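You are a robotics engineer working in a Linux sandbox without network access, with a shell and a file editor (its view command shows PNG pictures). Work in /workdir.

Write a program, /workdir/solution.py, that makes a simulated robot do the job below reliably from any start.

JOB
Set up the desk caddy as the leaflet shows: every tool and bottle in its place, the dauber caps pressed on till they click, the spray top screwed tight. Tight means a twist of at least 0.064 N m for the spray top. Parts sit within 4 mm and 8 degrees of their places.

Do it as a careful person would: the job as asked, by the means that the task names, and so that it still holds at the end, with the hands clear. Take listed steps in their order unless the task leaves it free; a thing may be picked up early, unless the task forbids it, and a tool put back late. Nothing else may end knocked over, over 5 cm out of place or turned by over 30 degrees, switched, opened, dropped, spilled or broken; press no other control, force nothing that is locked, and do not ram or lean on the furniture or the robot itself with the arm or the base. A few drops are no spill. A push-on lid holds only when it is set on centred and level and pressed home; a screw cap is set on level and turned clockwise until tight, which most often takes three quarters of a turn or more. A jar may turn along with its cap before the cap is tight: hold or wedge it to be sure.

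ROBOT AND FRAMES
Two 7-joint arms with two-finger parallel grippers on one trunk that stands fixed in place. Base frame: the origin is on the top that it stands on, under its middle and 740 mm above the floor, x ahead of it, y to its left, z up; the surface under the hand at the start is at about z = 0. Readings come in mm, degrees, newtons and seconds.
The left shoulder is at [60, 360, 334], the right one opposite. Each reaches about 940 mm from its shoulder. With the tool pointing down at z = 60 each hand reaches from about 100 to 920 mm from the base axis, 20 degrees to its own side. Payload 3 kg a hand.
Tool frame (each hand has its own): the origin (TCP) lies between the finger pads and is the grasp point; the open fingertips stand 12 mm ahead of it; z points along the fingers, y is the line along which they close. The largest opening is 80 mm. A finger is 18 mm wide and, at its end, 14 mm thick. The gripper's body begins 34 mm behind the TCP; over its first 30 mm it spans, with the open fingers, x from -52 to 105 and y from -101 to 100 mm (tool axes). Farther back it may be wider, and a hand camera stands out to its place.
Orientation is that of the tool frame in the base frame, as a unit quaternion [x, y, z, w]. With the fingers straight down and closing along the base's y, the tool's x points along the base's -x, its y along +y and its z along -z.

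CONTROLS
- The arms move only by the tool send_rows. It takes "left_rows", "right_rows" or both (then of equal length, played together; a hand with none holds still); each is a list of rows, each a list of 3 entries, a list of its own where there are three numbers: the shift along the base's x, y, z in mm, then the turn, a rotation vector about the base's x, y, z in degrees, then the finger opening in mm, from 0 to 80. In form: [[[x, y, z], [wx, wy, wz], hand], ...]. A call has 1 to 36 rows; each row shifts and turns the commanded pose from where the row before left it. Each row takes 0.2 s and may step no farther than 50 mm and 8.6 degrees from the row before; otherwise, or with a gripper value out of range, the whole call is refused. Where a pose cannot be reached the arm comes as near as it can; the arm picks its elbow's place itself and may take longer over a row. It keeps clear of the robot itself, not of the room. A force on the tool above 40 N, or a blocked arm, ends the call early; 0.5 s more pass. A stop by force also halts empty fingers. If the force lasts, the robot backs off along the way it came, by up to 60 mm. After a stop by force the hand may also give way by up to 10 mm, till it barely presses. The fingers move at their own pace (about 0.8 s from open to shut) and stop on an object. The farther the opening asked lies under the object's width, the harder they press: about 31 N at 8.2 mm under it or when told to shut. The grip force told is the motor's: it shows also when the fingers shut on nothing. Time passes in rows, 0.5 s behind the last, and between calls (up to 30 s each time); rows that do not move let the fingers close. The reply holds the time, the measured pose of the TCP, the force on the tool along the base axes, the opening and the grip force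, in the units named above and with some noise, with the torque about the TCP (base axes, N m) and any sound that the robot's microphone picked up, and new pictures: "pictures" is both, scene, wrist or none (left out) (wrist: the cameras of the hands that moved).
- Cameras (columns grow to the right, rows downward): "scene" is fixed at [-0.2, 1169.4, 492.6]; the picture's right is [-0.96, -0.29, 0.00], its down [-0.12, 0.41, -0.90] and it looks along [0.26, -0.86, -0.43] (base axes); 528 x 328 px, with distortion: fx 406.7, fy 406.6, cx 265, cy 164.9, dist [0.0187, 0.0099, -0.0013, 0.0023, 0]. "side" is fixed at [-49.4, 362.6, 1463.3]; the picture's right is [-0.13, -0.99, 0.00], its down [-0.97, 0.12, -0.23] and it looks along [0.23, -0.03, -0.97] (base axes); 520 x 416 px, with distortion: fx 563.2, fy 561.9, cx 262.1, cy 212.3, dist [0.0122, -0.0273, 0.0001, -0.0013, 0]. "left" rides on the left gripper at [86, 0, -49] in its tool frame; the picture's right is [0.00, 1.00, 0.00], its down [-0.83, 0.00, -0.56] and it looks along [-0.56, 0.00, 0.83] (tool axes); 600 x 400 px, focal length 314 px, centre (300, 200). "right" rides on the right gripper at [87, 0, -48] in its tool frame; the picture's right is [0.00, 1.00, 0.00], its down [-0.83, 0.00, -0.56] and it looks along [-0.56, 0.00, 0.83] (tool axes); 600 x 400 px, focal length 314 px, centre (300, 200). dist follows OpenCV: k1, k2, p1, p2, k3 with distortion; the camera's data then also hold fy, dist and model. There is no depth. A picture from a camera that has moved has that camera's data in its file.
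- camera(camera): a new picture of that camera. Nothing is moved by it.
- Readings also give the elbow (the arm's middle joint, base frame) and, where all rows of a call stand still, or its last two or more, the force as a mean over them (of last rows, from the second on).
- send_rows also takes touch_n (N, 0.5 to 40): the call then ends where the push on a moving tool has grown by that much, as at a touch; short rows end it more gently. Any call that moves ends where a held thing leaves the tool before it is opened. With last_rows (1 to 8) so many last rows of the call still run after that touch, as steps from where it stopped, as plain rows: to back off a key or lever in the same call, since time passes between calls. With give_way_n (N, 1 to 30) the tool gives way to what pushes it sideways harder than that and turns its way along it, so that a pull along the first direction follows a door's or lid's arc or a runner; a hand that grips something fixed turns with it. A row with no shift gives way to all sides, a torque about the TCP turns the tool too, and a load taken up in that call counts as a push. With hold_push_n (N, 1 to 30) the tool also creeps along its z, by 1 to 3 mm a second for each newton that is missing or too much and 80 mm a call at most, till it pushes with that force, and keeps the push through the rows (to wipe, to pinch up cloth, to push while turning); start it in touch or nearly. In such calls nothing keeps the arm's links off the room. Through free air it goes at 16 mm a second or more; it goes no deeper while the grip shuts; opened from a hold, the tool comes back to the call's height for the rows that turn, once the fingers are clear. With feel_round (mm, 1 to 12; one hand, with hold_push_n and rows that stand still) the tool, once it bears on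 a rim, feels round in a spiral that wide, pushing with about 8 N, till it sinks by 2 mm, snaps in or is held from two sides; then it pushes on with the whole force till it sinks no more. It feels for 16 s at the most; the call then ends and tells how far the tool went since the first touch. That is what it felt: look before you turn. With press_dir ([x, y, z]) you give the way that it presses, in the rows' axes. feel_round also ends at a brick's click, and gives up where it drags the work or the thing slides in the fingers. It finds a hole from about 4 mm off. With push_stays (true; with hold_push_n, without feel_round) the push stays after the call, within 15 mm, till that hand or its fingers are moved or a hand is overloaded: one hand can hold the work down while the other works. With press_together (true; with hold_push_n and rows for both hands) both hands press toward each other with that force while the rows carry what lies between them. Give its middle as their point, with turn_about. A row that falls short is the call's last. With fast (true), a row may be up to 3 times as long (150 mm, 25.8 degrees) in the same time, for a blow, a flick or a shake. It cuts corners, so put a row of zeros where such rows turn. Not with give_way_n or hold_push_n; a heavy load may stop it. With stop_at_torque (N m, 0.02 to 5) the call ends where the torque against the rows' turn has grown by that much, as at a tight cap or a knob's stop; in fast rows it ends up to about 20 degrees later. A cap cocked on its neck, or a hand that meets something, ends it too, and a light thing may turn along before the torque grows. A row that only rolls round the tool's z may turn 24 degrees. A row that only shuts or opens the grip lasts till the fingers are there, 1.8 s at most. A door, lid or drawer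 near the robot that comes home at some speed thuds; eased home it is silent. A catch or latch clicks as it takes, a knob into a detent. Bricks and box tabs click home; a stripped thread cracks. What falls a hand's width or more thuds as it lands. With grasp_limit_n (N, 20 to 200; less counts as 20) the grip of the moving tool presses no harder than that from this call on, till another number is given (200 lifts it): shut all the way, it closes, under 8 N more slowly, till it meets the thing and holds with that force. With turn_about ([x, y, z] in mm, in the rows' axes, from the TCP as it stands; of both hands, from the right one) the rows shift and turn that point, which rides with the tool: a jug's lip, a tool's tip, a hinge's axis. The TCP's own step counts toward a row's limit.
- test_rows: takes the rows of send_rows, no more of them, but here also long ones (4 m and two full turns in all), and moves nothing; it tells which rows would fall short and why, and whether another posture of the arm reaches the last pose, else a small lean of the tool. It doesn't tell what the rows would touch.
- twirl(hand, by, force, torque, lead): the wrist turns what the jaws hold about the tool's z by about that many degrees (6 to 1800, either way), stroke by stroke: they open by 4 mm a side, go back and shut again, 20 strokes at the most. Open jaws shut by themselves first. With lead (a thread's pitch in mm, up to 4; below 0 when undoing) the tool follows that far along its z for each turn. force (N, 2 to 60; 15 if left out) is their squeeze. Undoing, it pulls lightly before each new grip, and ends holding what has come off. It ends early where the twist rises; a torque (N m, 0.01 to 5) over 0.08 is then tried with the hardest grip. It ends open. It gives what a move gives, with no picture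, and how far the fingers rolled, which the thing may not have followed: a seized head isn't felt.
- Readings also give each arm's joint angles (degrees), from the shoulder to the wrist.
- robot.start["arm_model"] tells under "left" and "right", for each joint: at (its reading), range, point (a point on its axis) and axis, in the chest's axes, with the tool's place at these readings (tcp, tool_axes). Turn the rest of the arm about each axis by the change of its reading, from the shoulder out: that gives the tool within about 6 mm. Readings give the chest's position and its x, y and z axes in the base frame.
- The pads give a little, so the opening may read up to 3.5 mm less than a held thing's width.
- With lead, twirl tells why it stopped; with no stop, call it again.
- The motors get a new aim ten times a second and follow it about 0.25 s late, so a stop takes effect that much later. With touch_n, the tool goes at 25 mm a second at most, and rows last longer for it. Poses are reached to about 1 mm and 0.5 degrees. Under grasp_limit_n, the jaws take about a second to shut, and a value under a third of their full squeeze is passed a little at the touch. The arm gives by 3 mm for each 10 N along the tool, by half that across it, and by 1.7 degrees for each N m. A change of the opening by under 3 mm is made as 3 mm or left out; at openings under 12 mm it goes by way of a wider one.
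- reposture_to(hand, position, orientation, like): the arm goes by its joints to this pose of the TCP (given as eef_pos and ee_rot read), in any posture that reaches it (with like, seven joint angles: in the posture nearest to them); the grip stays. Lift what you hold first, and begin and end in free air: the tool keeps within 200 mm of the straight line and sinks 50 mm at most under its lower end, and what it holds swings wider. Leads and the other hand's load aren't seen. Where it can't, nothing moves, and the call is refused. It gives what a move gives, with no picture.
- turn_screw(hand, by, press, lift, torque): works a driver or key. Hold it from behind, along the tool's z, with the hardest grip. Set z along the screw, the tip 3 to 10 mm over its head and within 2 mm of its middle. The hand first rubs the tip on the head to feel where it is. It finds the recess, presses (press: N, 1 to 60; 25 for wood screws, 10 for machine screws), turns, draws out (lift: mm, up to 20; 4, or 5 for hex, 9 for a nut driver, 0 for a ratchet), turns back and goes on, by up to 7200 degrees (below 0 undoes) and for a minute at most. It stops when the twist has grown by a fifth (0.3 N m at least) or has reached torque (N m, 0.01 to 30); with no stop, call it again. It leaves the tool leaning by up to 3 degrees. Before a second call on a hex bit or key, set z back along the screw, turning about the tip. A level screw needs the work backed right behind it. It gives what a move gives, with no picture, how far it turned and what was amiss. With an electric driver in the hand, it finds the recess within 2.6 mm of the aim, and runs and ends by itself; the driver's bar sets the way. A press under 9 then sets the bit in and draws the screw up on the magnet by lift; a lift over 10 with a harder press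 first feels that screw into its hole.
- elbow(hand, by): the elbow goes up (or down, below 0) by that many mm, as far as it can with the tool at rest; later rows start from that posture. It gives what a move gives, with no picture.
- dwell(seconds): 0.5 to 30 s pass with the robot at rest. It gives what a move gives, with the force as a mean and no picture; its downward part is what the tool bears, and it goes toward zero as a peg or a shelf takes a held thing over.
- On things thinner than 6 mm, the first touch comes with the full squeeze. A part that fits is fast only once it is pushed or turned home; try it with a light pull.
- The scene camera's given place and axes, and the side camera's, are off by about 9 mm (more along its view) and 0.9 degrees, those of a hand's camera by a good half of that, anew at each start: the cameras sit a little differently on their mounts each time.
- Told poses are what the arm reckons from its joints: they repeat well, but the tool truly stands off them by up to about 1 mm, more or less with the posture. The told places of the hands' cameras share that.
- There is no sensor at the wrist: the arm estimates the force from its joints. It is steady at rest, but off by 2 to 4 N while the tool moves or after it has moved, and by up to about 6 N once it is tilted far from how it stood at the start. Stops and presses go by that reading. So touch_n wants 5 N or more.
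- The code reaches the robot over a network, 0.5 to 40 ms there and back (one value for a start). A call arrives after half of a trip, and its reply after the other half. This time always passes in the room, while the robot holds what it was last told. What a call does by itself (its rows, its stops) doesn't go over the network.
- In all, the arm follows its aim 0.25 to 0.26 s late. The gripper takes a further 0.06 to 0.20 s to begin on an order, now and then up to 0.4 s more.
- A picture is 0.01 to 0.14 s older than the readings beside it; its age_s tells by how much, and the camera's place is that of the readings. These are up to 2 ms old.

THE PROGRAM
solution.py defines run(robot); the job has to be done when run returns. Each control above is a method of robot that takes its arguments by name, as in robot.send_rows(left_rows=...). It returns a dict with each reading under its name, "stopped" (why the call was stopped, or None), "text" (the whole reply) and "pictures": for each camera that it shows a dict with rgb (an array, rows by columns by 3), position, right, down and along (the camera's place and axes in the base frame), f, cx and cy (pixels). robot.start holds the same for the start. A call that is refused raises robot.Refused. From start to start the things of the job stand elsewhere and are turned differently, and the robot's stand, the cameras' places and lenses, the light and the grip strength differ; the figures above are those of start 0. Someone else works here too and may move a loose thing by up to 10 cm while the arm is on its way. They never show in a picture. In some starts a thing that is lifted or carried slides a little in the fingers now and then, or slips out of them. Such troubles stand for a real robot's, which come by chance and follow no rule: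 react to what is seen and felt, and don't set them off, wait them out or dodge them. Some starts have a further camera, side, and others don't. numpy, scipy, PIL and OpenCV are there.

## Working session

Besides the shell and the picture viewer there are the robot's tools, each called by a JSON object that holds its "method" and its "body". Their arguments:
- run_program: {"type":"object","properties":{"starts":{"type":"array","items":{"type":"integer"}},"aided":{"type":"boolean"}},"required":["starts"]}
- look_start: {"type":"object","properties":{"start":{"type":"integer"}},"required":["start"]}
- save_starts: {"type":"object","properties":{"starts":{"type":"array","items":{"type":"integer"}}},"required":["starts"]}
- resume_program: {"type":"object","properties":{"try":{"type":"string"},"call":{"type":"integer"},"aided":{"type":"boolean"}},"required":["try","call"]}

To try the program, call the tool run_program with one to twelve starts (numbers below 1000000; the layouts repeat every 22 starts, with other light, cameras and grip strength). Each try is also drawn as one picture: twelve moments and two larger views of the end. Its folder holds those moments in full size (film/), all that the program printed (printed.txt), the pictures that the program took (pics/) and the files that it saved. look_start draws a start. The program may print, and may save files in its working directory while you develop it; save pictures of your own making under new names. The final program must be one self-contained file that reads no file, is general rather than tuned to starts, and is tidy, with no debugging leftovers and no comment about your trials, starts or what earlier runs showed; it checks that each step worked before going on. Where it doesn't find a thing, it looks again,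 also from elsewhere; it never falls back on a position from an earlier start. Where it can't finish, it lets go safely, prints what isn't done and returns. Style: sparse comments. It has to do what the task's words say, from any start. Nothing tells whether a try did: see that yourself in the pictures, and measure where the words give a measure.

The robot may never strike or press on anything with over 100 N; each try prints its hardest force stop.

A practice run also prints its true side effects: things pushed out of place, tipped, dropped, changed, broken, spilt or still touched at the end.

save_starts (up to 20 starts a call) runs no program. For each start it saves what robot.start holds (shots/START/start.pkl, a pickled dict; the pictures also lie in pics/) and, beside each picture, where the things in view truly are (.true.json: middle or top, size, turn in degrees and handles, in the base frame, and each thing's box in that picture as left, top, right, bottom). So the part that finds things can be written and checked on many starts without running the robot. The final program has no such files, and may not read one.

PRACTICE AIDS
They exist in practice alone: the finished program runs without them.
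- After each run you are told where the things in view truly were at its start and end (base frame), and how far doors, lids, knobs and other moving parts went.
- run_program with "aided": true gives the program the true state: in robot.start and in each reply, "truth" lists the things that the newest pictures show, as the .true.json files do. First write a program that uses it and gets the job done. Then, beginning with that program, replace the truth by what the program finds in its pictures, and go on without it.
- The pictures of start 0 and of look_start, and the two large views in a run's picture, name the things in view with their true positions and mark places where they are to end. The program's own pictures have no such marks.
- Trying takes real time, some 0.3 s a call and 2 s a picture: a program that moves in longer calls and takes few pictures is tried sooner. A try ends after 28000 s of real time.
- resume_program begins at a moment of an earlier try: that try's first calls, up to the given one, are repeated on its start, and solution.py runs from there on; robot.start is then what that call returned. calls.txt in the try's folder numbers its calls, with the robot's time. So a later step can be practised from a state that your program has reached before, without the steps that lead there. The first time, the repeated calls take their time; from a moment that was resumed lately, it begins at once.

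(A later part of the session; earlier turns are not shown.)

View /workdir/view/side_a.png

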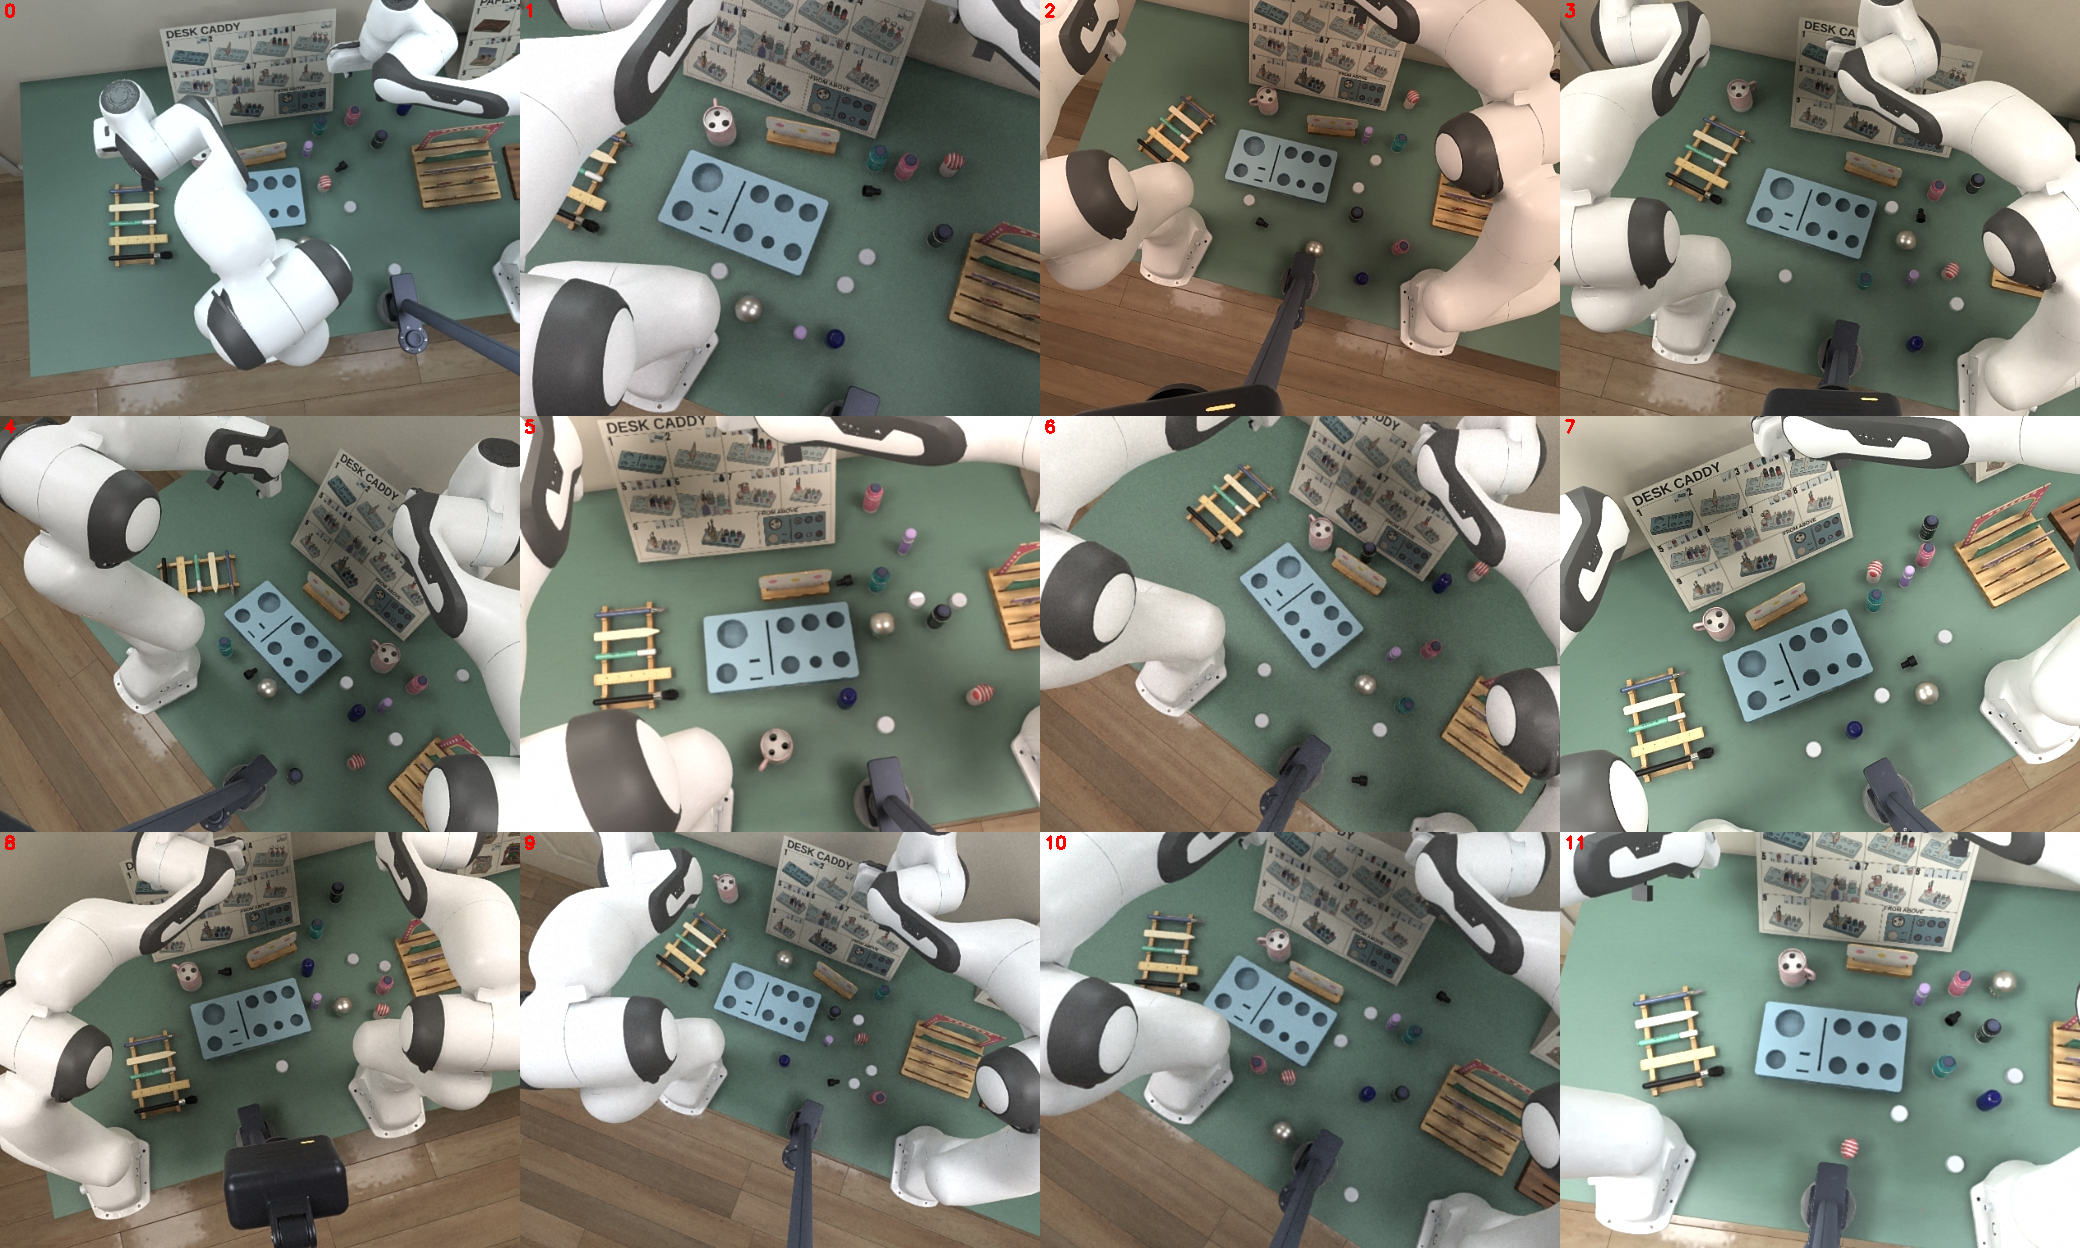

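View /workdir/view/scene_a.png

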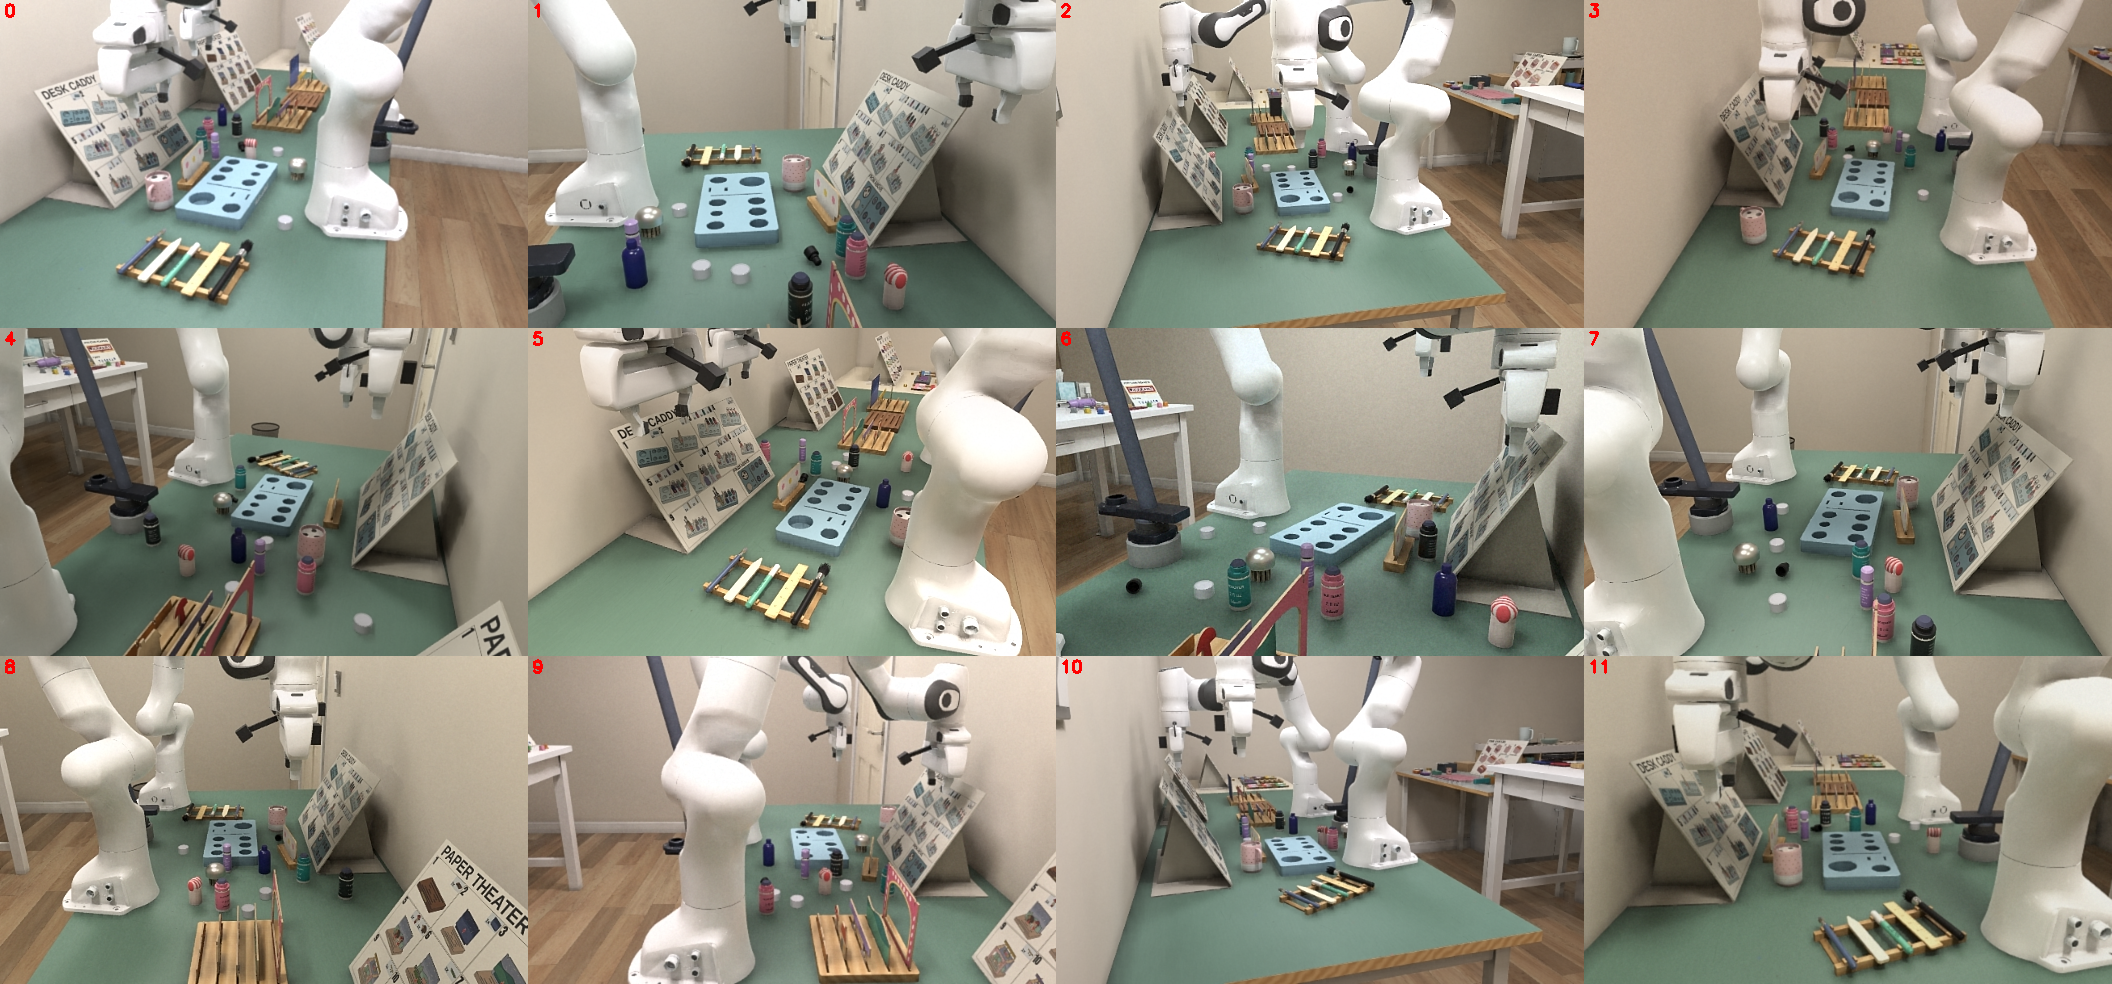

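```bash
cd /workdir; cat > dev/tab.py <<'E'
import json,glob,pickle,collections
S={}
for s in range(40):
    th={}
    for f in glob.glob(f'shots/{s}/pics/*.true.json'):
        for t in json.load(open(f))['things']:
            th[(t['name'],tuple(t['centre']))]=t
    S[s]=list(th.values())
by=collections.defaultdict(list)
for s in range(22):
    for t in S[s]: by[t['name']].append((s,t))
for n,l in by.items():
    print(n,set(tuple(t['size']) for s,t in l),set(tuple(t['foot_top_z']) for s,t in l), set(t['tilt'] for s,t in l), set(k for s,t in l for k in t))
    print('   ',' '.join(f"{s}:({t['centre'][0]:.0f},{t['centre'][1]:.0f},{t['yaw']:.0f})" for s,t in l))
for s in (0,22,1,23,2,24):
    print(s,[(t['name'],t['centre'],t['yaw']) for t in S[s] if t['name'] in('desk caddy','spotted cup','pink dauber')])
for s in range(40):
    d=pickle.load(open(f'shots/{s}/start.pkl','rb'))
    print(s,d['left_eef_pos'],d['right_eef_pos'],list(d['pictures']),d['pictures']['left']['f'],d['pictures']['left']['rgb'].shape,d['pictures']['scene']['position'],d['chest position'])
E
python3 dev/tab.py
```

```text
desk caddy {(292.0, 156.0, 30.0)} {(0.0, 30.0)} {0} {'centre', 'foot_top_z', 'yaw', 'tilt', 'size', 'box', 'name'}
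    0:(320,344,-91) 1:(305,309,-91) 2:(308,130,-90) 3:(323,143,-95) 4:(316,223,-90) 5:(318,140,-92) 6:(308,228,-105) 7:(329,39,-95) 8:(308,-70,-90) 9:(308,230,-90) 10:(253,280,-90) 11:(308,30,-90) 12:(299,87,-89) 13:(318,7,-90) 14:(313,327,-89) 15:(335,204,-94) 16:(209,118,-173) 17:(308,330,-90) 18:(304,313,-87) 19:(316,442,-85) 20:(333,130,-90) 21:(301,-159,-93)
spotted cup {(83.0, 57.0, 78.0)} {(0.0, 78.0)} {0} {'centre', 'foot_top_z', 'yaw', 'tilt', 'size', 'box', 'name'}
    0:(456,462,-85) 1:(456,420,-149) 2:(477,229,-61) 3:(598,391,138) 4:(463,13,-94) 5:(116,183,-43) 6:(483,303,-110) 7:(485,165,-105) 8:(468,65,-137) 9:(603,489,-107) 10:(395,358,-67) 11:(454,118,69) 12:(433,179,-72) 13:(598,285,18) 14:(520,654,-123) 15:(482,309,-99) 16:(439,200,-57) 17:(445,444,-73) 18:(539,633,-136) 19:(470,539,3) 20:(558,447,-126) 21:(454,-59,143)
dome brush {(52.0, 52.0, 57.0)} {(0.0, 57.0)} {0} {'centre', 'foot_top_z', 'yaw', 'tilt', 'size', 'box', 'name'}
    0:(184,210,-17) 1:(135,230,2) 2:(98,-17,-123) 3:(304,-95,55) 4:(189,138,103) 5:(330,-67,-20) 6:(237,-10,-140) 7:(146,-172,178) 8:(272,-314,155) 9:(450,229,142) 10:(21,97,-47) 11:(485,-305,-151) 12:(559,-195,40) 13:(473,55,83) 14:(424,39,-85) 15:(416,-75,-156) 16:(453,-67,112) 17:(138,132,-6) 18:(539,26,30) 19:(489,221,-89) 20:(90,-57,116) 21:(481,-479,3)
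caddy divider {(144.0, 3.0, 80.0)} {(4.0, 84.0)} {0} {'centre', 'foot_top_z', 'yaw', 'tilt', 'size', 'box', 'name'}
    0:(444,296,-86) 1:(489,257,-82) 2:(458,20,-82) 3:(470,21,-97) 4:(479,223,-87) 5:(443,90,-92) 6:(458,160,-90) 7:(467,21,-87) 8:(478,-177,-81) 9:(442,61,-106) 10:(371,220,-88) 11:(506,-48,-92) 12:(466,-48,-109) 13:(475,-72,-100) 14:(441,180,-99) 15:(480,153,-92) 16:(440,56,-78) 17:(429,259,-87) 18:(451,279,-92) 19:(459,385,-91) 20:(471,131,-72) 21:(467,-242,-62)
pocket ruler {(22.0, 3.0, 150.0)} {(14.0, 17.0)} {90} {'centre', 'foot_top_z', 'yaw', 'tilt', 'size', 'box', 'name'}
    0:(256,636,176) 1:(227,643,176) 2:(293,466,155) 3:(366,443,165) 4:(222,528,147) 5:(304,433,177) 6:(379,537,172) 7:(305,352,169) 8:(189,203,176) 9:(346,522,163) 10:(214,558,-154) 11:(246,336,-161) 12:(321,372,-165) 13:(273,303,-175) 14:(254,640,171) 15:(335,500,178) 16:(327,431,166) 17:(181,658,150) 18:(235,579,170) 19:(224,726,171) 20:(314,453,164) 21:(194,114,164)
paper creaser {(18.0, 5.0, 130.0)} {(14.0, 19.0)} {90} {'centre', 'foot_top_z', 'yaw', 'tilt', 'size', 'box', 'name'}
    0:(345,639,176) 1:(315,647,176) 2:(376,438,155) 3:(454,430,165) 4:(301,489,147) 5:(392,439,177) 6:(467,534,172) 7:(393,345,169) 8:(278,207,176) 9:(433,506,163) 10:(289,606,-154) 11:(325,375,-161) 12:(403,404,-165) 13:(360,320,-175) 14:(343,635,171) 15:(423,507,178) 16:(415,419,166) 17:(262,624,150) 18:(323,574,170) 19:(313,723,171) 20:(402,439,164) 21:(281,98,164)
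black dauber {(34.0, 34.0, 78.0)} {(0.0, 78.0)} {0} {'centre', 'foot_top_z', 'yaw', 'tilt', 'size', 'box', 'name'}
    0:(443,-27,28) 1:(384,-54,49) 2:(217,-103,-46) 3:(487,-235,23) 4:(100,-56,172) 5:(328,-181,2) 6:(510,170,178) 7:(478,-377,-170) 8:(594,-400,40) 9:(341,32,-20) 10:(234,-87,2) 11:(375,-278,-172) 12:(460,-248,-45) 13:(64,-179,-101) 14:(506,-19,178) 15:(338,-121,-174) 16:(549,-231,-169) 17:(318,127,-56) 18:(388,45,94) 19:(272,61,46) 20:(125,-169,176) 21:(615,-433,141)
teal dauber {(34.0, 34.0, 78.0)} {(0.0, 78.0)} {0} {'centre', 'foot_top_z', 'yaw', 'tilt', 'size', 'box', 'name'}
    0:(500,126,-143) 1:(491,104,56) 2:(452,-178,-15) 3:(184,-18,93) 4:(182,291,-96) 5:(424,-80,-75) 6:(250,-108,5) 7:(377,-177,176) 8:(502,-312,-61) 9:(453,-82,22) 10:(375,-45,100) 11:(291,-194,74) 12:(112,-99,107) 13:(252,-226,177) 14:(454,388,74) 15:(457,3,-179) 16:(164,-62,118) 17:(171,202,-159) 18:(122,118,105) 19:(325,140,111) 20:(285,-60,106) 21:(503,-378,-120)
pink dauber {(34.0, 34.0, 78.0)} {(0.0, 78.0)} {0} {'centre', 'foot_top_z', 'yaw', 'tilt', 'size', 'name'}
    0:(519,32,-134) 1:(494,45,171) 2:(158,-239,130) 3:(448,-144,163) 4:(473,-98,-145) 5:(614,-106,57) 6:(397,-87,16) 7:(422,-333,-7) 8:(295,-438,33) 9:(151,-168,25) 10:(122,228,-27) 11:(472,-216,-163) 12:(205,-235,154) 13:(455,-351,-116) 14:(224,23,102) 15:(298,-28,141) 16:(180,-232,155) 17:(201,-16,158) 18:(321,79,-37) 19:(436,129,134) 20:(464,-54,89) 21:(334,-379,-7)
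spritz bottle {(34.0, 34.0, 79.0)} {(0.0, 79.0)} {0} {'centre', 'foot_top_z', 'yaw', 'tilt', 'size', 'name'}
    0:(530,-115,-2) 1:(138,70,7) 2:(52,-155,114) 3:(68,-160,94) 4:(312,-48,-140) 5:(195,30,127) 6:(554,-21,-118) 7:(149,-1,169) 8:(402,-256,66) 9:(155,119,-62) 10:(195,-23,-86) 11:(235,-285,-125) 12:(381,-109,-45) 13:(360,-344,90) 14:(86,136,-17) 15:(552,-205,177) 16:(492,-157,-2) 17:(85,-13,-100) 18:(257,34,39) 19:(288,252,27) 20:(399,-94,-94) 21:(398,-354,29)
mini mister {(22.0, 22.0, 82.0)} {(0.0, 82.0)} {0} {'centre', 'foot_top_z', 'yaw', 'tilt', 'size', 'name'}
    0:(437,168,-65) 1:(126,131,119) 2:(449,-84,50) 3:(215,-125,42) 4:(371,-79,-130) 5:(497,-153,-14) 6:(331,-22,-166) 7:(393,-267,113) 8:(300,-248,122) 9:(254,21,-61) 10:(376,10,-153) 11:(434,-138,97) 12:(318,-98,46) 13:(166,-274,-179) 14:(269,-43,163) 15:(476,-150,69) 16:(326,-20,111) 17:(260,47,-68) 18:(537,-53,-94) 19:(610,157,-51) 20:(374,-180,27) 21:(263,-347,148)
stamp scrubber {(33.0, 33.0, 62.0)} {(0.0, 62.0)} {0} {'centre', 'foot_top_z', 'yaw', 'tilt', 'size', 'name'}
    0:(340,137,5) 1:(530,-35,-82) 2:(595,-186,40) 3:(253,-212,161) 4:(228,-126,159) 5:(164,-221,-81) 6:(633,-76,-97) 7:(439,-211,-48) 8:(229,-406,-123) 9:(297,-70,-82) 10:(134,152,-41) 11:(108,-27,167) 12:(83,-38,33) 13:(540,-326,28) 14:(180,208,60) 15:(80,113,-108) 16:(305,-119,42) 17:(224,-78,-161) 18:(331,-51,176) 19:(639,269,-1) 20:(277,-229,-88) 21:(101,-490,75)
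mop brush {(23.0, 23.0, 164.0)} {(7.0, 34.0)} {90} {'centre', 'foot_top_z', 'yaw', 'tilt', 'size', 'box', 'name'}
    0:(211,632,176) 1:(182,638,176) 2:(249,479,155) 3:(321,447,165) 4:(180,546,147) 5:(259,428,177) 6:(333,536,172) 7:(259,353,169) 8:(144,198,176) 9:(301,528,163) 10:(177,532,-154) 11:(206,314,-161) 12:(279,354,-165) 13:(228,292,-175) 14:(209,640,170) 15:(290,494,178) 16:(282,435,166) 17:(138,674,150) 18:(189,580,170) 19:(179,725,171) 20:(269,458,164) 21:(149,120,163)
glue pen {(11.0, 11.0, 122.0)} {(13.0, 26.0)} {90} {'centre', 'foot_top_z', 'yaw', 'tilt', 'size', 'box', 'name'}
    0:(302,646,176) 1:(273,654,176) 2:(339,460,155) 3:(413,445,165) 4:(267,516,147) 5:(350,445,177) 6:(425,544,172) 7:(352,357,169) 8:(235,214,176) 9:(393,522,163) 10:(249,591,-154) 11:(284,364,-161) 12:(361,397,-165) 13:(317,320,-175) 14:(301,646,171) 15:(381,512,178) 16:(374,433,166) 17:(227,648,150) 18:(281,585,170) 19:(271,733,171) 20:(362,454,164) 21:(241,114,164)
detail brush {(10.0, 10.0, 145.0)} {(13.0, 25.0)} {90} {'centre', 'foot_top_z', 'yaw', 'tilt', 'size', 'box', 'name'}
    0:(389,629,176) 1:(360,637,176) 2:(414,412,155) 3:(495,412,165) 4:(335,458,147) 5:(437,429,177) 6:(511,520,172) 7:(436,329,169) 8:(322,196,176) 9:(474,485,163) 10:(333,619,-154) 11:(371,383,-161) 12:(449,408,-165) 13:(405,316,-175) 14:(386,620,171) 15:(468,498,178) 16:(457,401,166) 17:(298,595,150) 18:(366,559,170) 19:(356,708,171) 20:(443,419,164) 21:(323,78,164)
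dauber cap {(32.0, 32.0, 19.0)} {(0.0, 19.0)} {0} {'centre', 'foot_top_z', 'yaw', 'tilt', 'size', 'name'}
    0:(159,444,11) 1:(182,311,16) 2:(393,-126,-35) 3:(157,168,170) 4:(354,22,134) 5:(363,-238,-39) 6:(31,133,-87) 7:(153,90,124) 8:(162,-115,85) 9:(169,-97,-63) 10:(278,94,-6) 11:(190,-117,-179) 12:(122,-167,93) 13:(391,-182,-164) 14:(214,130,2) 15:(160,273,-59) 16:(243,-138,-54) 17:(181,276,-30) 18:(454,119,-12) 19:(160,243,-12) 20:(181,50,-161) 21:(85,-223,-76)
0 [('desk caddy', [320.0, 344.0, 15.0], -91.0), ('spotted cup', [456.0, 462.0, 39.0], -85.0), ('pink dauber', [519.0, 32.0, 39.0], -134.0)]
22 [('desk caddy', [320.0, 344.0, 15.0], -91.0), ('spotted cup', [456.0, 462.0, 39.0], -85.0), ('pink dauber', [519.0, 32.0, 39.0], -134.0)]
1 [('desk caddy', [305.0, 309.0, 15.0], -91.0), ('spotted cup', [456.0, 420.0, 39.0], -149.0), ('pink dauber', [494.0, 45.0, 39.0], 171.0)]
23 [('desk caddy', [305.0, 309.0, 15.0], -91.0), ('spotted cup', [456.0, 419.0, 39.0], -149.0), ('pink dauber', [494.0, 45.0, 39.0], 171.0)]
2 [('desk caddy', [308.0, 130.0, 15.0], -90.0), ('spotted cup', [477.0, 229.0, 39.0], -61.0), ('pink dauber', [158.0, -239.0, 39.0], 130.0)]
24 [('desk caddy', [308.0, 130.0, 15.0], -90.0), ('spotted cup', [477.0, 229.0, 39.0], -61.0), ('pink dauber', [158.0, -239.0, 39.0], 130.0)]
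0 [393.9, 544.2, 283.1] [522.2, 37.3, 290.9] ['scene', 'right', 'left', 'side'] 314.5 (400, 600, 3) [-2.0000e-01  1.1694e+03  4.9260e+02] [-0.0, -0.1, 334.1]
1 [446.8, 479.9, 345.5] [657.2, 20.9, 289.8] ['scene', 'right', 'left', 'side'] 314.5 (400, 600, 3) [ 300.3 -565.3  429.9] [-0.0, -0.1, 333.9]
2 [364.4, 564.3, 322.7] [649.6, 5.1, 303.7] ['scene', 'right', 'left', 'side'] 314.5 (400, 600, 3) [ 472.1 1421.8  549.6] [-0.1, -0.2, 333.9]
3 [467.8, 482.1, 346.3] [555.9, 62.1, 290.7] ['scene', 'right', 'left', 'side'] 314.5 (400, 600, 3) [ 308.2 1280.3  665.9] [0.1, 0.1, 333.9]
4 [453.9, 511.3, 251.7] [556.1, 65.3, 338.4] ['scene', 'right', 'left', 'side'] 314.5 (400, 600, 3) [ 568.7 -675.6  480.8] [0.1, 0.1, 334.0]
5 [483.1, 488.0, 345.3] [588.0, 92.7, 321.0] ['scene', 'right', 'left', 'side'] 314.5 (400, 600, 3) [112.  907.7 521.4] [0.0, 0.0, 334.1]
6 [452.9, 489.3, 354.5] [633.7, 88.0, 250.1] ['scene', 'right', 'left', 'side'] 314.5 (400, 600, 3) [ 576.6 -649.   355.3] [-0.0, -0.1, 334.0]
7 [604.4, 306.6, 283.8] [598.3, -140.7, 337.1] ['scene', 'right', 'left', 'side'] 314.5 (400, 600, 3) [ 411.9 -838.4  467.9] [0.0, 0.2, 334.2]
8 [536.9, -26.8, 347.1] [446.2, -495.7, 354.9] ['scene', 'right', 'left', 'side'] 314.5 (400, 600, 3) [  359.3 -1328.7   556.4] [-0.1, 0.1, 334.0]
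9 [405.0, 536.0, 259.9] [587.3, 5.7, 263.9] ['scene', 'right', 'left', 'side'] 314.5 (400, 600, 3) [  159.5 -1063.6   501.9] [0.1, -0.0, 333.9]
10 [433.4, 470.2, 341.6] [583.1, 55.6, 285.3] ['scene', 'right', 'left', 'side'] 314.5 (400, 600, 3) [ 542.6 1512.4  405.8] [-0.1, -0.2, 333.9]
11 [526.8, 348.8, 250.8] [658.8, -135.4, 266.0] ['scene', 'right', 'left', 'side'] 314.5 (400, 600, 3) [390.8 925.  359.4] [0.2, 0.1, 334.1]
12 [446.6, 446.0, 258.0] [606.1, -83.1, 261.1] ['scene', 'right', 'left', 'side'] 314.5 (400, 600, 3) [ 549.5 -730.7  449.7] [-0.0, 0.0, 334.1]
13 [517.6, 226.8, 275.9] [620.3, -250.2, 340.3] ['scene', 'right', 'left', 'side'] 314.5 (400, 600, 3) [264.6 885.4 322.4] [-0.0, -0.1, 334.1]
14 [453.3, 495.6, 351.6] [615.8, 4.0, 286.1] ['scene', 'right', 'left', 'side'] 314.5 (400, 600, 3) [  50.4 1162.2  455.8] [0.2, -0.1, 334.0]
15 [370.6, 500.6, 316.0] [593.1, 104.0, 248.9] ['scene', 'right', 'left', 'side'] 314.5 (400, 600, 3) [ 392.7 1056.1  457.6] [0.1, -0.1, 333.9]
16 [418.6, 515.4, 347.0] [584.1, -17.9, 324.6] ['scene', 'right', 'left', 'side'] 314.5 (400, 600, 3) [  66.7 1037.7  366. ] [-0.1, -0.0, 334.1]
17 [404.8, 488.6, 249.8] [540.1, 7.6, 297.9] ['scene', 'right', 'left', 'side'] 314.5 (400, 600, 3) [ 281.5 1570.8  611. ] [0.0, -0.0, 333.9]
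18 [375.9, 568.0, 257.9] [485.1, 14.1, 350.6] ['scene', 'right', 'left', 'side'] 314.5 (400, 600, 3) [ 356.7 -568.6  446.3] [0.0, -0.0, 333.9]
19 [68.5, 779.6, 269.7] [550.2, 104.2, 350.0] ['scene', 'right', 'left', 'side'] 314.5 (400, 600, 3) [ 410.3 -494.8  458.8] [0.2, -0.1, 334.1]
20 [362.5, 565.6, 275.8] [484.5, 27.2, 300.6] ['scene', 'right', 'left', 'side'] 314.5 (400, 600, 3) [  504.9 -1015.2   675.8] [0.0, -0.2, 333.9]
21 [586.4, -40.4, 340.8] [406.8, -446.3, 331.5] ['scene', 'right', 'left', 'side'] 314.5 (400, 600, 3) [563.3 605.1 521.8] [-0.1, -0.0, 333.8]
22 [448.1, 514.6, 347.0] [484.6, 18.4, 339.7] ['scene', 'right', 'left', 'side'] 314.5 (400, 600, 3) [  94.7 1224.5  367.3] [-0.2, -0.0, 334.0]
23 [431.7, 513.9, 329.6] [557.8, 49.5, 283.4] ['scene', 'right', 'left', 'side'] 314.5 (400, 600, 3) [ 482.6 -540.5  463.7] [0.0, -0.1, 333.9]
24 [383.8, 479.0, 257.1] [611.1, 24.3, 275.2] ['scene', 'right', 'left', 'side'] 314.5 (400, 600, 3) [  533.6 -1042.9   695.7] [0.1, -0.1, 334.1]
25 [432.0, 549.8, 313.4] [619.3, -16.6, 313.7] ['scene', 'right', 'left', 'side'] 314.5 (400, 600, 3) [ 182.  -723.3  379.6] [-0.4, 0.0, 334.1]
26 [448.9, 525.6, 354.4] [484.8, 21.0, 306.4] ['scene', 'right', 'left', 'side'] 314.5 (400, 600, 3) [ 505.4 1492.5  541.9] [-0.1, 0.2, 333.9]
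27 [469.4, 480.3, 349.6] [484.9, 7.3, 256.7] ['scene', 'right', 'left', 'side'] 314.5 (400, 600, 3) [ 81.7 890.8 539.1] [-0.1, 0.1, 333.9]
28 [454.8, 494.3, 320.1] [556.6, 58.0, 321.0] ['scene', 'right', 'left', 'side'] 314.5 (400, 600, 3) [ 298.9 -650.4  479.2] [-0.1, -0.1, 333.8]
29 [535.0, 306.8, 302.3] [621.0, -145.1, 296.9] ['scene', 'right', 'left', 'side'] 314.5 (400, 600, 3) [-89.6   4.4 883.2] [0.1, 0.1, 334.0]
30 [572.2, -19.4, 300.8] [446.7, -484.9, 340.7] ['scene', 'right', 'left', 'side'] 314.5 (400, 600, 3) [ 112.8 -987.4  447.8] [0.3, 0.0, 334.1]
31 [413.9, 479.4, 354.3] [582.9, 38.5, 331.9] ['scene', 'right', 'left', 'side'] 314.5 (400, 600, 3) [ 612.6 -674.9  374.6] [0.1, 0.2, 334.0]
32 [326.8, 457.9, 333.6] [626.1, 26.5, 300.0] ['scene', 'right', 'left', 'side'] 314.5 (400, 600, 3) [ 477.2 -575.1  536.8] [-0.1, -0.0, 334.0]
33 [609.0, 326.5, 307.8] [594.7, -116.4, 282.9] ['scene', 'right', 'left', 'side'] 314.5 (400, 600, 3) [510.1 888.9 449.7] [-0.0, 0.0, 334.0]
34 [541.8, 414.2, 248.4] [554.7, -76.0, 318.6] ['scene', 'right', 'left', 'side'] 314.5 (400, 600, 3) [  447.3 -1058.4   666. ] [0.0, 0.1, 333.9]
35 [537.2, 352.2, 271.2] [520.1, -126.1, 250.7] ['scene', 'right', 'left', 'side'] 314.5 (400, 600, 3) [624.6 821.7 363.7] [0.1, 0.1, 334.0]
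36 [192.2, 758.2, 273.9] [553.2, 86.9, 306.1] ['scene', 'right', 'left', 'side'] 314.5 (400, 600, 3) [ 619.4 1484.1  659. ] [0.1, -0.1, 334.1]
37 [372.5, 540.8, 299.3] [556.4, 59.3, 320.5] ['scene', 'right', 'left', 'side'] 314.5 (400, 600, 3) [ 545.7 -979.3  678. ] [0.2, 0.1, 334.1]
38 [444.5, 511.1, 355.1] [595.3, -18.6, 333.8] ['scene', 'right', 'left', 'side'] 314.5 (400, 600, 3) [ 578.9 -690.9  514.6] [-0.1, -0.0, 334.0]
39 [416.0, 522.3, 354.2] [600.7, 29.1, 294.5] ['scene', 'right', 'left', 'side'] 314.5 (400, 600, 3) [ 575.4 -524.3  481. ] [0.1, -0.1, 333.9]
```

```bash
cd /workdir; cat > dev/base0.py <<'E'
import numpy as np, pickle
from scipy.spatial.transform import Rotation as Rot
DOWN=np.array([[-1.,0,0],[0,1,0],[0,0,-1]])
def Rz(d): return Rot.from_euler('z',d,degrees=True).as_matrix()
def Ry(d): return Rot.from_euler('y',d,degrees=True).as_matrix()
def Rx(d): return Rot.from_euler('x',d,degrees=True).as_matrix()
CAM_P=np.array([86.,0,-49]); CAM_A=np.array([-0.563,0,0.8265])
class Bot:
    def __init__(s,robot):
        s.r=robot; s.last=robot.start
        s.p={h:np.array(robot.start[h+'_eef_pos'],float) for h in('left','right')}
        s.R={h:Rot.from_quat(robot.start[h+'_ee_rot']).as_matrix() for h in('left','right')}
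        s.w={h:80. for h in s.p}
    def sync(s,h):
        s.p[h]=np.array(s.last[h+'_eef_pos'],float); s.R[h]=Rot.from_quat(s.last[h+'_ee_rot']).as_matrix()
    def rows(s,h,p,R,w,step=45,ang=8):
        d=np.array(p,float)-s.p[h]; rv=Rot.from_matrix(R@s.R[h].T).as_rotvec(degrees=True)
        n=max(1,int(np.ceil(max(np.linalg.norm(d)/step,np.linalg.norm(rv)/ang))))
        return [[list(map(float,d/n)),list(map(float,rv/n)),float(w)]]*n
    def go(s,h,p=None,R=None,w=None,pics=None,step=45,hold=0,**kw):
        p=s.p[h] if p is None else p; R=s.R[h] if R is None else R; w=s.w[h] if w is None else w
        rows=s.rows(h,p,R,w,step)+[[[0,0,0],[0,0,0],float(w)]]*hold
        while rows:
            k=dict(kw)
            if pics and len(rows)<=36: k['pictures']=pics
            s.last=s.r.send_rows(**{h+'_rows':rows[:36]},**k); rows=rows[36:]
            if s.last['stopped']: print('STOP',s.last['stopped']); break
        s.w[h]=w; s.sync(h)
        return s.last
    def look(s,h,target,dist,R):
        p=np.array(target,float)-R@CAM_A*dist-R@CAM_P
        r=s.go(h,p,R,pics='wrist',hold=1)
        print('look',target,'want',p.round(1),'got',s.p[h])
        return r
E
cat dev/base0.py > solution.py; cat >> solution.py <<'E'
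def run(robot):
    b=Bot(robot)
    print([ (t['name'],t['centre']) for t in robot.start['truth']] if isinstance(robot.start['truth'],list) else robot.start['truth'])
    b.go('right',[450,-250,330])
    R=Ry(-25)@DOWN
    b.go('left',[400,330,330],R)
    r=b.look('left',[590,300,130],330,R)
    print(r['text'])
    print(r.keys())
    for z,x in((200,635),(110,580)):
        for y in (450,350,250,150):
            b.look('left',[x,y,z],200,R)
    b.go('left',[400,330,330],DOWN)
    b.go('left',[400,330,330],Ry(34)@DOWN,pics='both')
    print(b.last['text'])
    print(b.last['truth'])
E
```

```text
(no output)
```

{"method": "run_program", "body": {"starts": [0], "aided": true}}

```text
start 0: the program ran to its end; ended at 21 s after 13 calls; force stops 0; side effects: none; picture: runs/004_start0/film.png
truly, at the start (base frame, mm): desk caddy middle [320.0, 344.0, 15.0], turned -91.0 degrees; spotted cup middle [456.0, 462.0, 39.0], turned -85.0 degrees; dome brush middle [184.0, 210.0, 28.0], turned -17.0 degrees; caddy divider middle [444.0, 296.0, 44.0], turned -86.0 degrees; pocket ruler middle [256.0, 636.0, 16.0], turned 176.0 degrees; paper creaser middle [345.0, 639.0, 17.0], turned 176.0 degrees; black dauber middle [443.0, -27.0, 39.0], turned 28.0 degrees; teal dauber middle [500.0, 126.0, 39.0], turned -143.0 degrees; pink dauber middle [519.0, 32.0, 39.0], turned -134.0 degrees; spritz bottle middle [530.0, -115.0, 40.0], turned -2.0 degrees; mini mister middle [437.0, 168.0, 41.0], turned -65.0 degrees; stamp scrubber middle [340.0, 137.0, 31.0], turned 5.0 degrees; mop brush middle [211.0, 632.0, 20.0], turned 176.0 degrees; glue pen middle [302.0, 646.0, 20.0], turned 176.0 degrees; detail brush middle [389.0, 629.0, 19.0], turned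 176.0 degrees; dauber cap middle [159.0, 444.0, 10.0], turned 11.0 degrees
truly, at the end (base frame, mm): desk caddy middle [320.0, 344.0, 15.0], turned -91.0 degrees; spotted cup middle [456.0, 462.0, 39.0], turned -85.0 degrees; dome brush middle [184.0, 210.0, 28.0], turned -17.0 degrees; caddy divider middle [444.0, 296.0, 44.0], turned -86.0 degrees; pocket ruler middle [256.0, 636.0, 16.0], turned 176.0 degrees; paper creaser middle [345.0, 639.0, 17.0], turned 176.0 degrees; black dauber middle [443.0, -27.0, 39.0], turned 28.0 degrees; teal dauber middle [500.0, 126.0, 39.0], turned -143.0 degrees; pink dauber middle [519.0, 32.0, 39.0], turned -134.0 degrees; spritz bottle middle [530.0, -115.0, 40.0], turned -2.0 degrees; mini mister middle [437.0, 168.0, 41.0], turned -65.0 degrees; stamp scrubber middle [340.0, 137.0, 31.0], turned 5.0 degrees; mop brush middle [211.0, 632.0, 20.0], turned 176.0 degrees; glue pen middle [302.0, 646.0, 20.0], turned 176.0 degrees; detail brush middle [389.0, 629.0, 19.0], turned 176.0 degrees; dauber cap middle [159.0, 444.0, 10.0], turned 11.0 degrees
ht_finger_force: 0.0
right_joint angles: [23.2, -24.8, -6.9, 144.3, -3.4, 60.3, 18.6]
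right_elbow: [11.2, -392.0, 654.9]
left joints allow a turn about the tool's z of: [210.0, -180.0]
chest position: [-0.0, -0.1, 334.1]
chest axes: [[1.0, -0.0001, 0.0], [0.0001, 1.0, 0.0], [0.0, 0.0, 1.0]]
[{'name': 'desk caddy', 'centre': [320.0, 344.0, 15.0], 'size': [292.0, 156.0, 30.0], 'yaw': -91.0, 'tilt': 0, 'foot_top_z': [0.0, 30.0]}, {'name': 'spotted cup', 'centre': [456.0, 462.0, 39.0], 'size': [83.0, 57.0, 78.0], 'yaw': -85.0, 'tilt': 0, 'foot_top_z': [0.0, 78.0]}, {'name': 'dome brush', 'centre': [184.0, 210.0, 28.0], 'size': [52.0, 52.0, 57.0], 'yaw': -17.0, 'tilt': 0, 'foot_top_z': [0.0, 57.0]}, {'name': 'caddy divider', 'centre': [444.0, 296.0, 44.0], 'size': [144.0, 3.0, 80.0], 'yaw': -86.0, 'tilt': 0, 'foot_top_z': [4.0, 84.0]}, {'name': 'pocket ruler', 'centre': [256.0, 636.0, 16.0], 'size': [22.0, 3.0, 150.0], 'yaw': 176.0, 'tilt': 90, 'foot_top_z': [14.0, 17.0]}, {'name': 'paper creaser', 'centre': [345.0, 639.0, 17.0], 'size': [18.0, 5.0, 130.0], 'yaw': 176.0, 'tilt': 90, 'foot_top_z': [14.0, 19.0]}, {'name': 'black dauber', 'centre': [443.0, -27.0, 39.0], 'size': [34.0, 34.0, 78.0], 'yaw': 28.0, 'tilt': 0, 'foot_top_z': [0.0, 78.0]}, {'name': 'teal dauber', 'centre': [500.0, 126.0, 39.0], 'size': [34.0, 34.0, 78.0], 'yaw': -143.0, 'tilt': 0, 'foot_top_z': [0.0, 78.0]}, {'name': 'pink dauber', 'centre': [519.0, 32.0, 39.0], 'size': [34.0, 34.0, 78.0], 'yaw': -134.0, 'tilt': 0, 'foot_top_z': [0.0, 78.0]}, {'name': 'spritz bottle', 'centre': [530.0, -115.0, 40.0], 'size': [34.0, 34.0, 79.0], 'yaw': -2.0, 'tilt': 0, 'foot_top_z': [0.0, 79.0]}, {'name': 'mini mister', 'centre': [437.0, 168.0, 41.0], 'size': [22.0, 22.0, 82.0], 'yaw': -65.0, 'tilt': 0, 'foot_top_z': [0.0, 82.0]}, {'name': 'stamp scrubber', 'centre': [340.0, 137.0, 31.0], 'size': [33.0, 33.0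, 62.0], 'yaw': 5.0, 'tilt': 0, 'foot_top_z': [0.0, 62.0]}, {'name': 'mop brush', 'centre': [211.0, 632.0, 20.0], 'size': [23.0, 23.0, 164.0], 'yaw': 176.0, 'tilt': 90, 'foot_top_z': [7.0, 34.0]}, {'name': 'glue pen', 'centre': [302.0, 646.0, 20.0], 'size': [11.0, 11.0, 122.0], 'yaw': 176.0, 'tilt': 90, 'foot_top_z': [13.0, 26.0]}, {'name': 'detail brush', 'centre': [389.0, 629.0, 19.0], 'size': [10.0, 10.0, 145.0], 'yaw': 176.0, 'tilt': 90, 'foot_top_z': [13.0, 25.0]}, {'name': 'dauber cap', 'centre': [159.0, 444.0, 10.0], 'size': [32.0, 32.0, 19.0], 'yaw': 11.0, 'tilt': 0, 'foot_top_z': [0.0, 19.0]}]
```

```bash
cd /workdir; ls -R runs/004_start0; cat runs/004_start0/calls.txt; head -c 5000 runs/004_start0/printed.txt
```

```text
runs/004_start0:
calls.txt
film
film.png
pics
printed.txt
solution.py

runs/004_start0/film:
00_0s.png
01_0s.png
02_5s.png
03_5s.png
04_11s.png
05_11s.png
06_17s.png
07_17s.png
08_21s.png
09_21s.png
10_21s.png
11_21s.png

runs/004_start0/pics:
000_left.json
000_left.png
000_right.json
000_right.png
000_scene.json
000_scene.png
000_side.json
000_side.png
003_left.json
003_left.png
005_left.json
005_left.png
006_left.json
006_left.png
007_left.json
007_left.png
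008_left.json
008_left.png
010_left.json
010_left.png
011_left.json
011_left.png
012_left.json
012_left.png
013_left.json
013_left.png
016_left.json
016_left.png
016_scene.json
016_scene.png
1 2.7 s send_rows
2 4.2 s send_rows
3 5.3 s send_rows
4 7.1 s send_rows
5 8.4 s send_rows
6 9.7 s send_rows
7 11.0 s send_rows
8 13.3 s send_rows
9 14.7 s send_rows
10 16.0 s send_rows
11 17.3 s send_rows
12 19.2 s send_rows
13 20.7 s send_rows
[('desk caddy', [320.0, 344.0, 15.0]), ('spotted cup', [456.0, 462.0, 39.0]), ('dome brush', [184.0, 210.0, 28.0]), ('caddy divider', [444.0, 296.0, 44.0]), ('pocket ruler', [256.0, 636.0, 16.0]), ('paper creaser', [345.0, 639.0, 17.0]), ('black dauber', [443.0, -27.0, 39.0]), ('teal dauber', [500.0, 126.0, 39.0]), ('pink dauber', [519.0, 32.0, 39.0]), ('spritz bottle', [530.0, -115.0, 40.0]), ('mini mister', [437.0, 168.0, 41.0]), ('stamp scrubber', [340.0, 137.0, 31.0]), ('mop brush', [211.0, 632.0, 20.0]), ('glue pen', [302.0, 646.0, 20.0]), ('detail brush', [389.0, 629.0, 19.0]), ('dauber cap', [159.0, 444.0, 10.0])]
look [590, 300, 130] want [405.  300.  290.6] got [405.4 300.6 291.2]
clock: 5.3
left_eef_pos: [405.4, 300.6, 291.2]
left_ee_rot: [0.0, 0.976, -0.003, 0.216]
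left_contact_force: [0.0, 1.6, 0.5]
left_wrist_torque: [-0.28, -0.02, 0.03]
left_width: 80.0
left_finger_force: 0.1
left_joint angles: [-6.4, -48.2, 24.0, 172.9, 24.9, 29.8, -5.2]
left_elbow: [-121.0, 306.2, 600.9]
right_eef_pos: [450.4, -249.0, 329.9]
right_ee_rot: [0.0, 1.0, 0.0, 0.0]
right_contact_force: [1.7, 0.8, -1.3]
right_wrist_torque: [-0.17, 0.11, 0.09]
right_width: 80.0
right_finger_force: 0.0
right_joint angles: [23.3, -24.8, -7.0, 144.3, -3.4, 60.3, 18.6]
right_elbow: [11.2, -392.0, 654.9]
left joints allow a turn about the tool's z of: [260.0, -150.0]
chest position: [-0.0, -0.1, 334.1]
chest axes: [[1.0, 0.0, 0.0], [0.0, 1.0, 0.0], [0.0, 0.0, 1.0]]
dict_keys(['stopped', 'text', 'clock', 'left_eef_pos', 'left_ee_rot', 'left_contact_force', 'left_wrist_torque', 'left_width', 'left_finger_force', 'left_joint angles', 'left_elbow', 'right_eef_pos', 'right_ee_rot', 'right_contact_force', 'right_wrist_torque', 'right_width', 'right_finger_force', 'right_joint angles', 'right_elbow', "left joints allow a turn about the tool's z of", 'chest position', 'chest axes', 'truth', 'pictures'])
look [635, 450, 200] want [561.7 450.  294.2] got [562.  450.1 294.2]
look [635, 350, 200] want [561.7 350.  294.2] got [561.4 349.9 294. ]
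look [635, 250, 200] want [561.7 250.  294.2] got [561.9 250.  295.1]
look [635, 150, 200] want [561.7 150.  294.2] got [561.9 150.  293.7]
look [580, 450, 110] want [506.7 450.  204.2] got [506.2 450.1 204. ]
look [580, 350, 110] want [506.7 350.  204.2] got [506.3 349.7 204.4]
look [580, 250, 110] want [506.7 250.  204.2] got [507.1 250.  204.3]
look [580, 150, 110] want [506.7 150.  204.2] got [507.  150.1 203.8]
clock: 20.7
left_eef_pos: [400.4, 330.0, 330.4]
left_ee_rot: [0.0, 0.956, 0.002, -0.294]
left_contact_force: [-2.6, 1.1, -0.9]
left_wrist_torque: [-0.15, -0.12, 0.15]
left_width: 80.0
left_finger_force: 0.1
left_joint angles: [-20.7, -14.5, 23.0, 131.5, 5.4, 96.2, -1.1]
left_elbow: [66.1, 328.1, 659.0]
right_eef_pos: [450.4, -249.0, 329.9]
right_ee_rot: [0.0, 1.0, 0.0, 0.0]
right_contact_force: [2.0, 0.9, -0.9]
right_wrist_torque: [-0.14, 0.2, 0.09]
right_width: 80.0
right_finger_force: 0.0
right_joint angles: [23.2, -24.8, -6.9, 144.3, -3.4, 60.3, 18.6]
right_elbow: [11.2, -392.0, 654.9]
left joints allow a turn about the tool's z of: [210.0, -180.0]
chest position: [-0.0, -0.1, 334.1]
chest axes: [[1.0, -0.0001, 0.0], [0.0001, 1.0, 0.0], [0.0, 0.0, 1.0]]
[{'name': 'desk caddy', 'centre': [320.0, 344.0, 15.0], 'size': [292.0, 156.0, 30.0], 'yaw': -91.0, 'tilt': 0, 'foot_top_z': [0.0, 30.0]}, {'name': 'spotted cup', 'centre': [456.0, 462.0, 39.0], 'size': [83.0, 57.0, 78.0], 'yaw': -85.0, 'tilt': 0, 'foot_top_z': [0.0, 78.0]}, {'name': 'dome brush', 'centre': [184.0, 210.0, 28.0], 'size': [52.0, 52.0, 57.0], 'yaw': -17.0, 'tilt': 0, 'foot_top_z': [0.0, 57.0]}, {'name': 'caddy divider', 'centre': [444.0, 296.0, 44.0], 'size': [144.0, 3.0, 80.0], 'yaw': -86.0, 'tilt': 0, 'foot_top_z': [4.0, 84.0]}, {'name': 'pocket ruler', 'centre': [256.0, 636.0, 16.0], 'size':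 [22.0, 3.0, 150.0], 'yaw': 176.0, 'tilt': 90, 'foot_top_z': [14.0, 17.0]}, {'name': 'paper creaser', 'centre': [345.0, 639.0, 17.0], 'size': [18.0, 5.0, 130.0], 'yaw': 176.0, 'tilt': 90, 'foot_top_z': [14.0, 19.0]}, {'name': 'black dauber', 'centre': [443.0, -27.0, 39.0], 'size': [34.0, 34.0, 78.0], 'yaw': 28.0, 'tilt': 0, 'foot_top_z': [0.0, 78.0]}, {'name': 'teal dauber', 'centre': [500.0, 126.0, 39.0], 'size': [34.0, 34.0, 78.0], 'yaw': -143.0, 'tilt': 0, 'foot_top_z': [0.0, 78.0]}, {'name': 'pink dauber', 'centre': [519.0, 32.0, 39.0], 'size': [34.0, 34.0, 78.0], 'yaw': -134.0, 'tilt': 0, 'foot_top_z': [0.0, 78.0]}, {'name': 'spritz bottle', 'centre': [530.0, -115.0, 40.0], 'size': [34.0, 34.0, 79.0], 'yaw': -2.0, 'tilt': 0, 'foot_top_z': [0.0, 79.0]}, {'name': 'mini mister', 'centre': [437.0, 168.0, 41.0], 'size': [22.0, 22.0, 82.0], 'yaw': -65.0, 'tilt': 0, 'foot_top_z': [0.0, 82.0]}, {'name': 'stamp scrubber', 'centre': [340.0, 137.0, 31.0], 'size': [33.0, 33.0, 62.0], 'yaw': 5.0, 'tilt': 0, 'foot_top_z': [0.0, 62.0]}, {'name': 'mop brush', 'centre': [211.0, 632.0, 20.0], 'size': [23.0, 23.0, 164.0], 'yaw': 176.0, 'tilt': 90, 'foot_to
```

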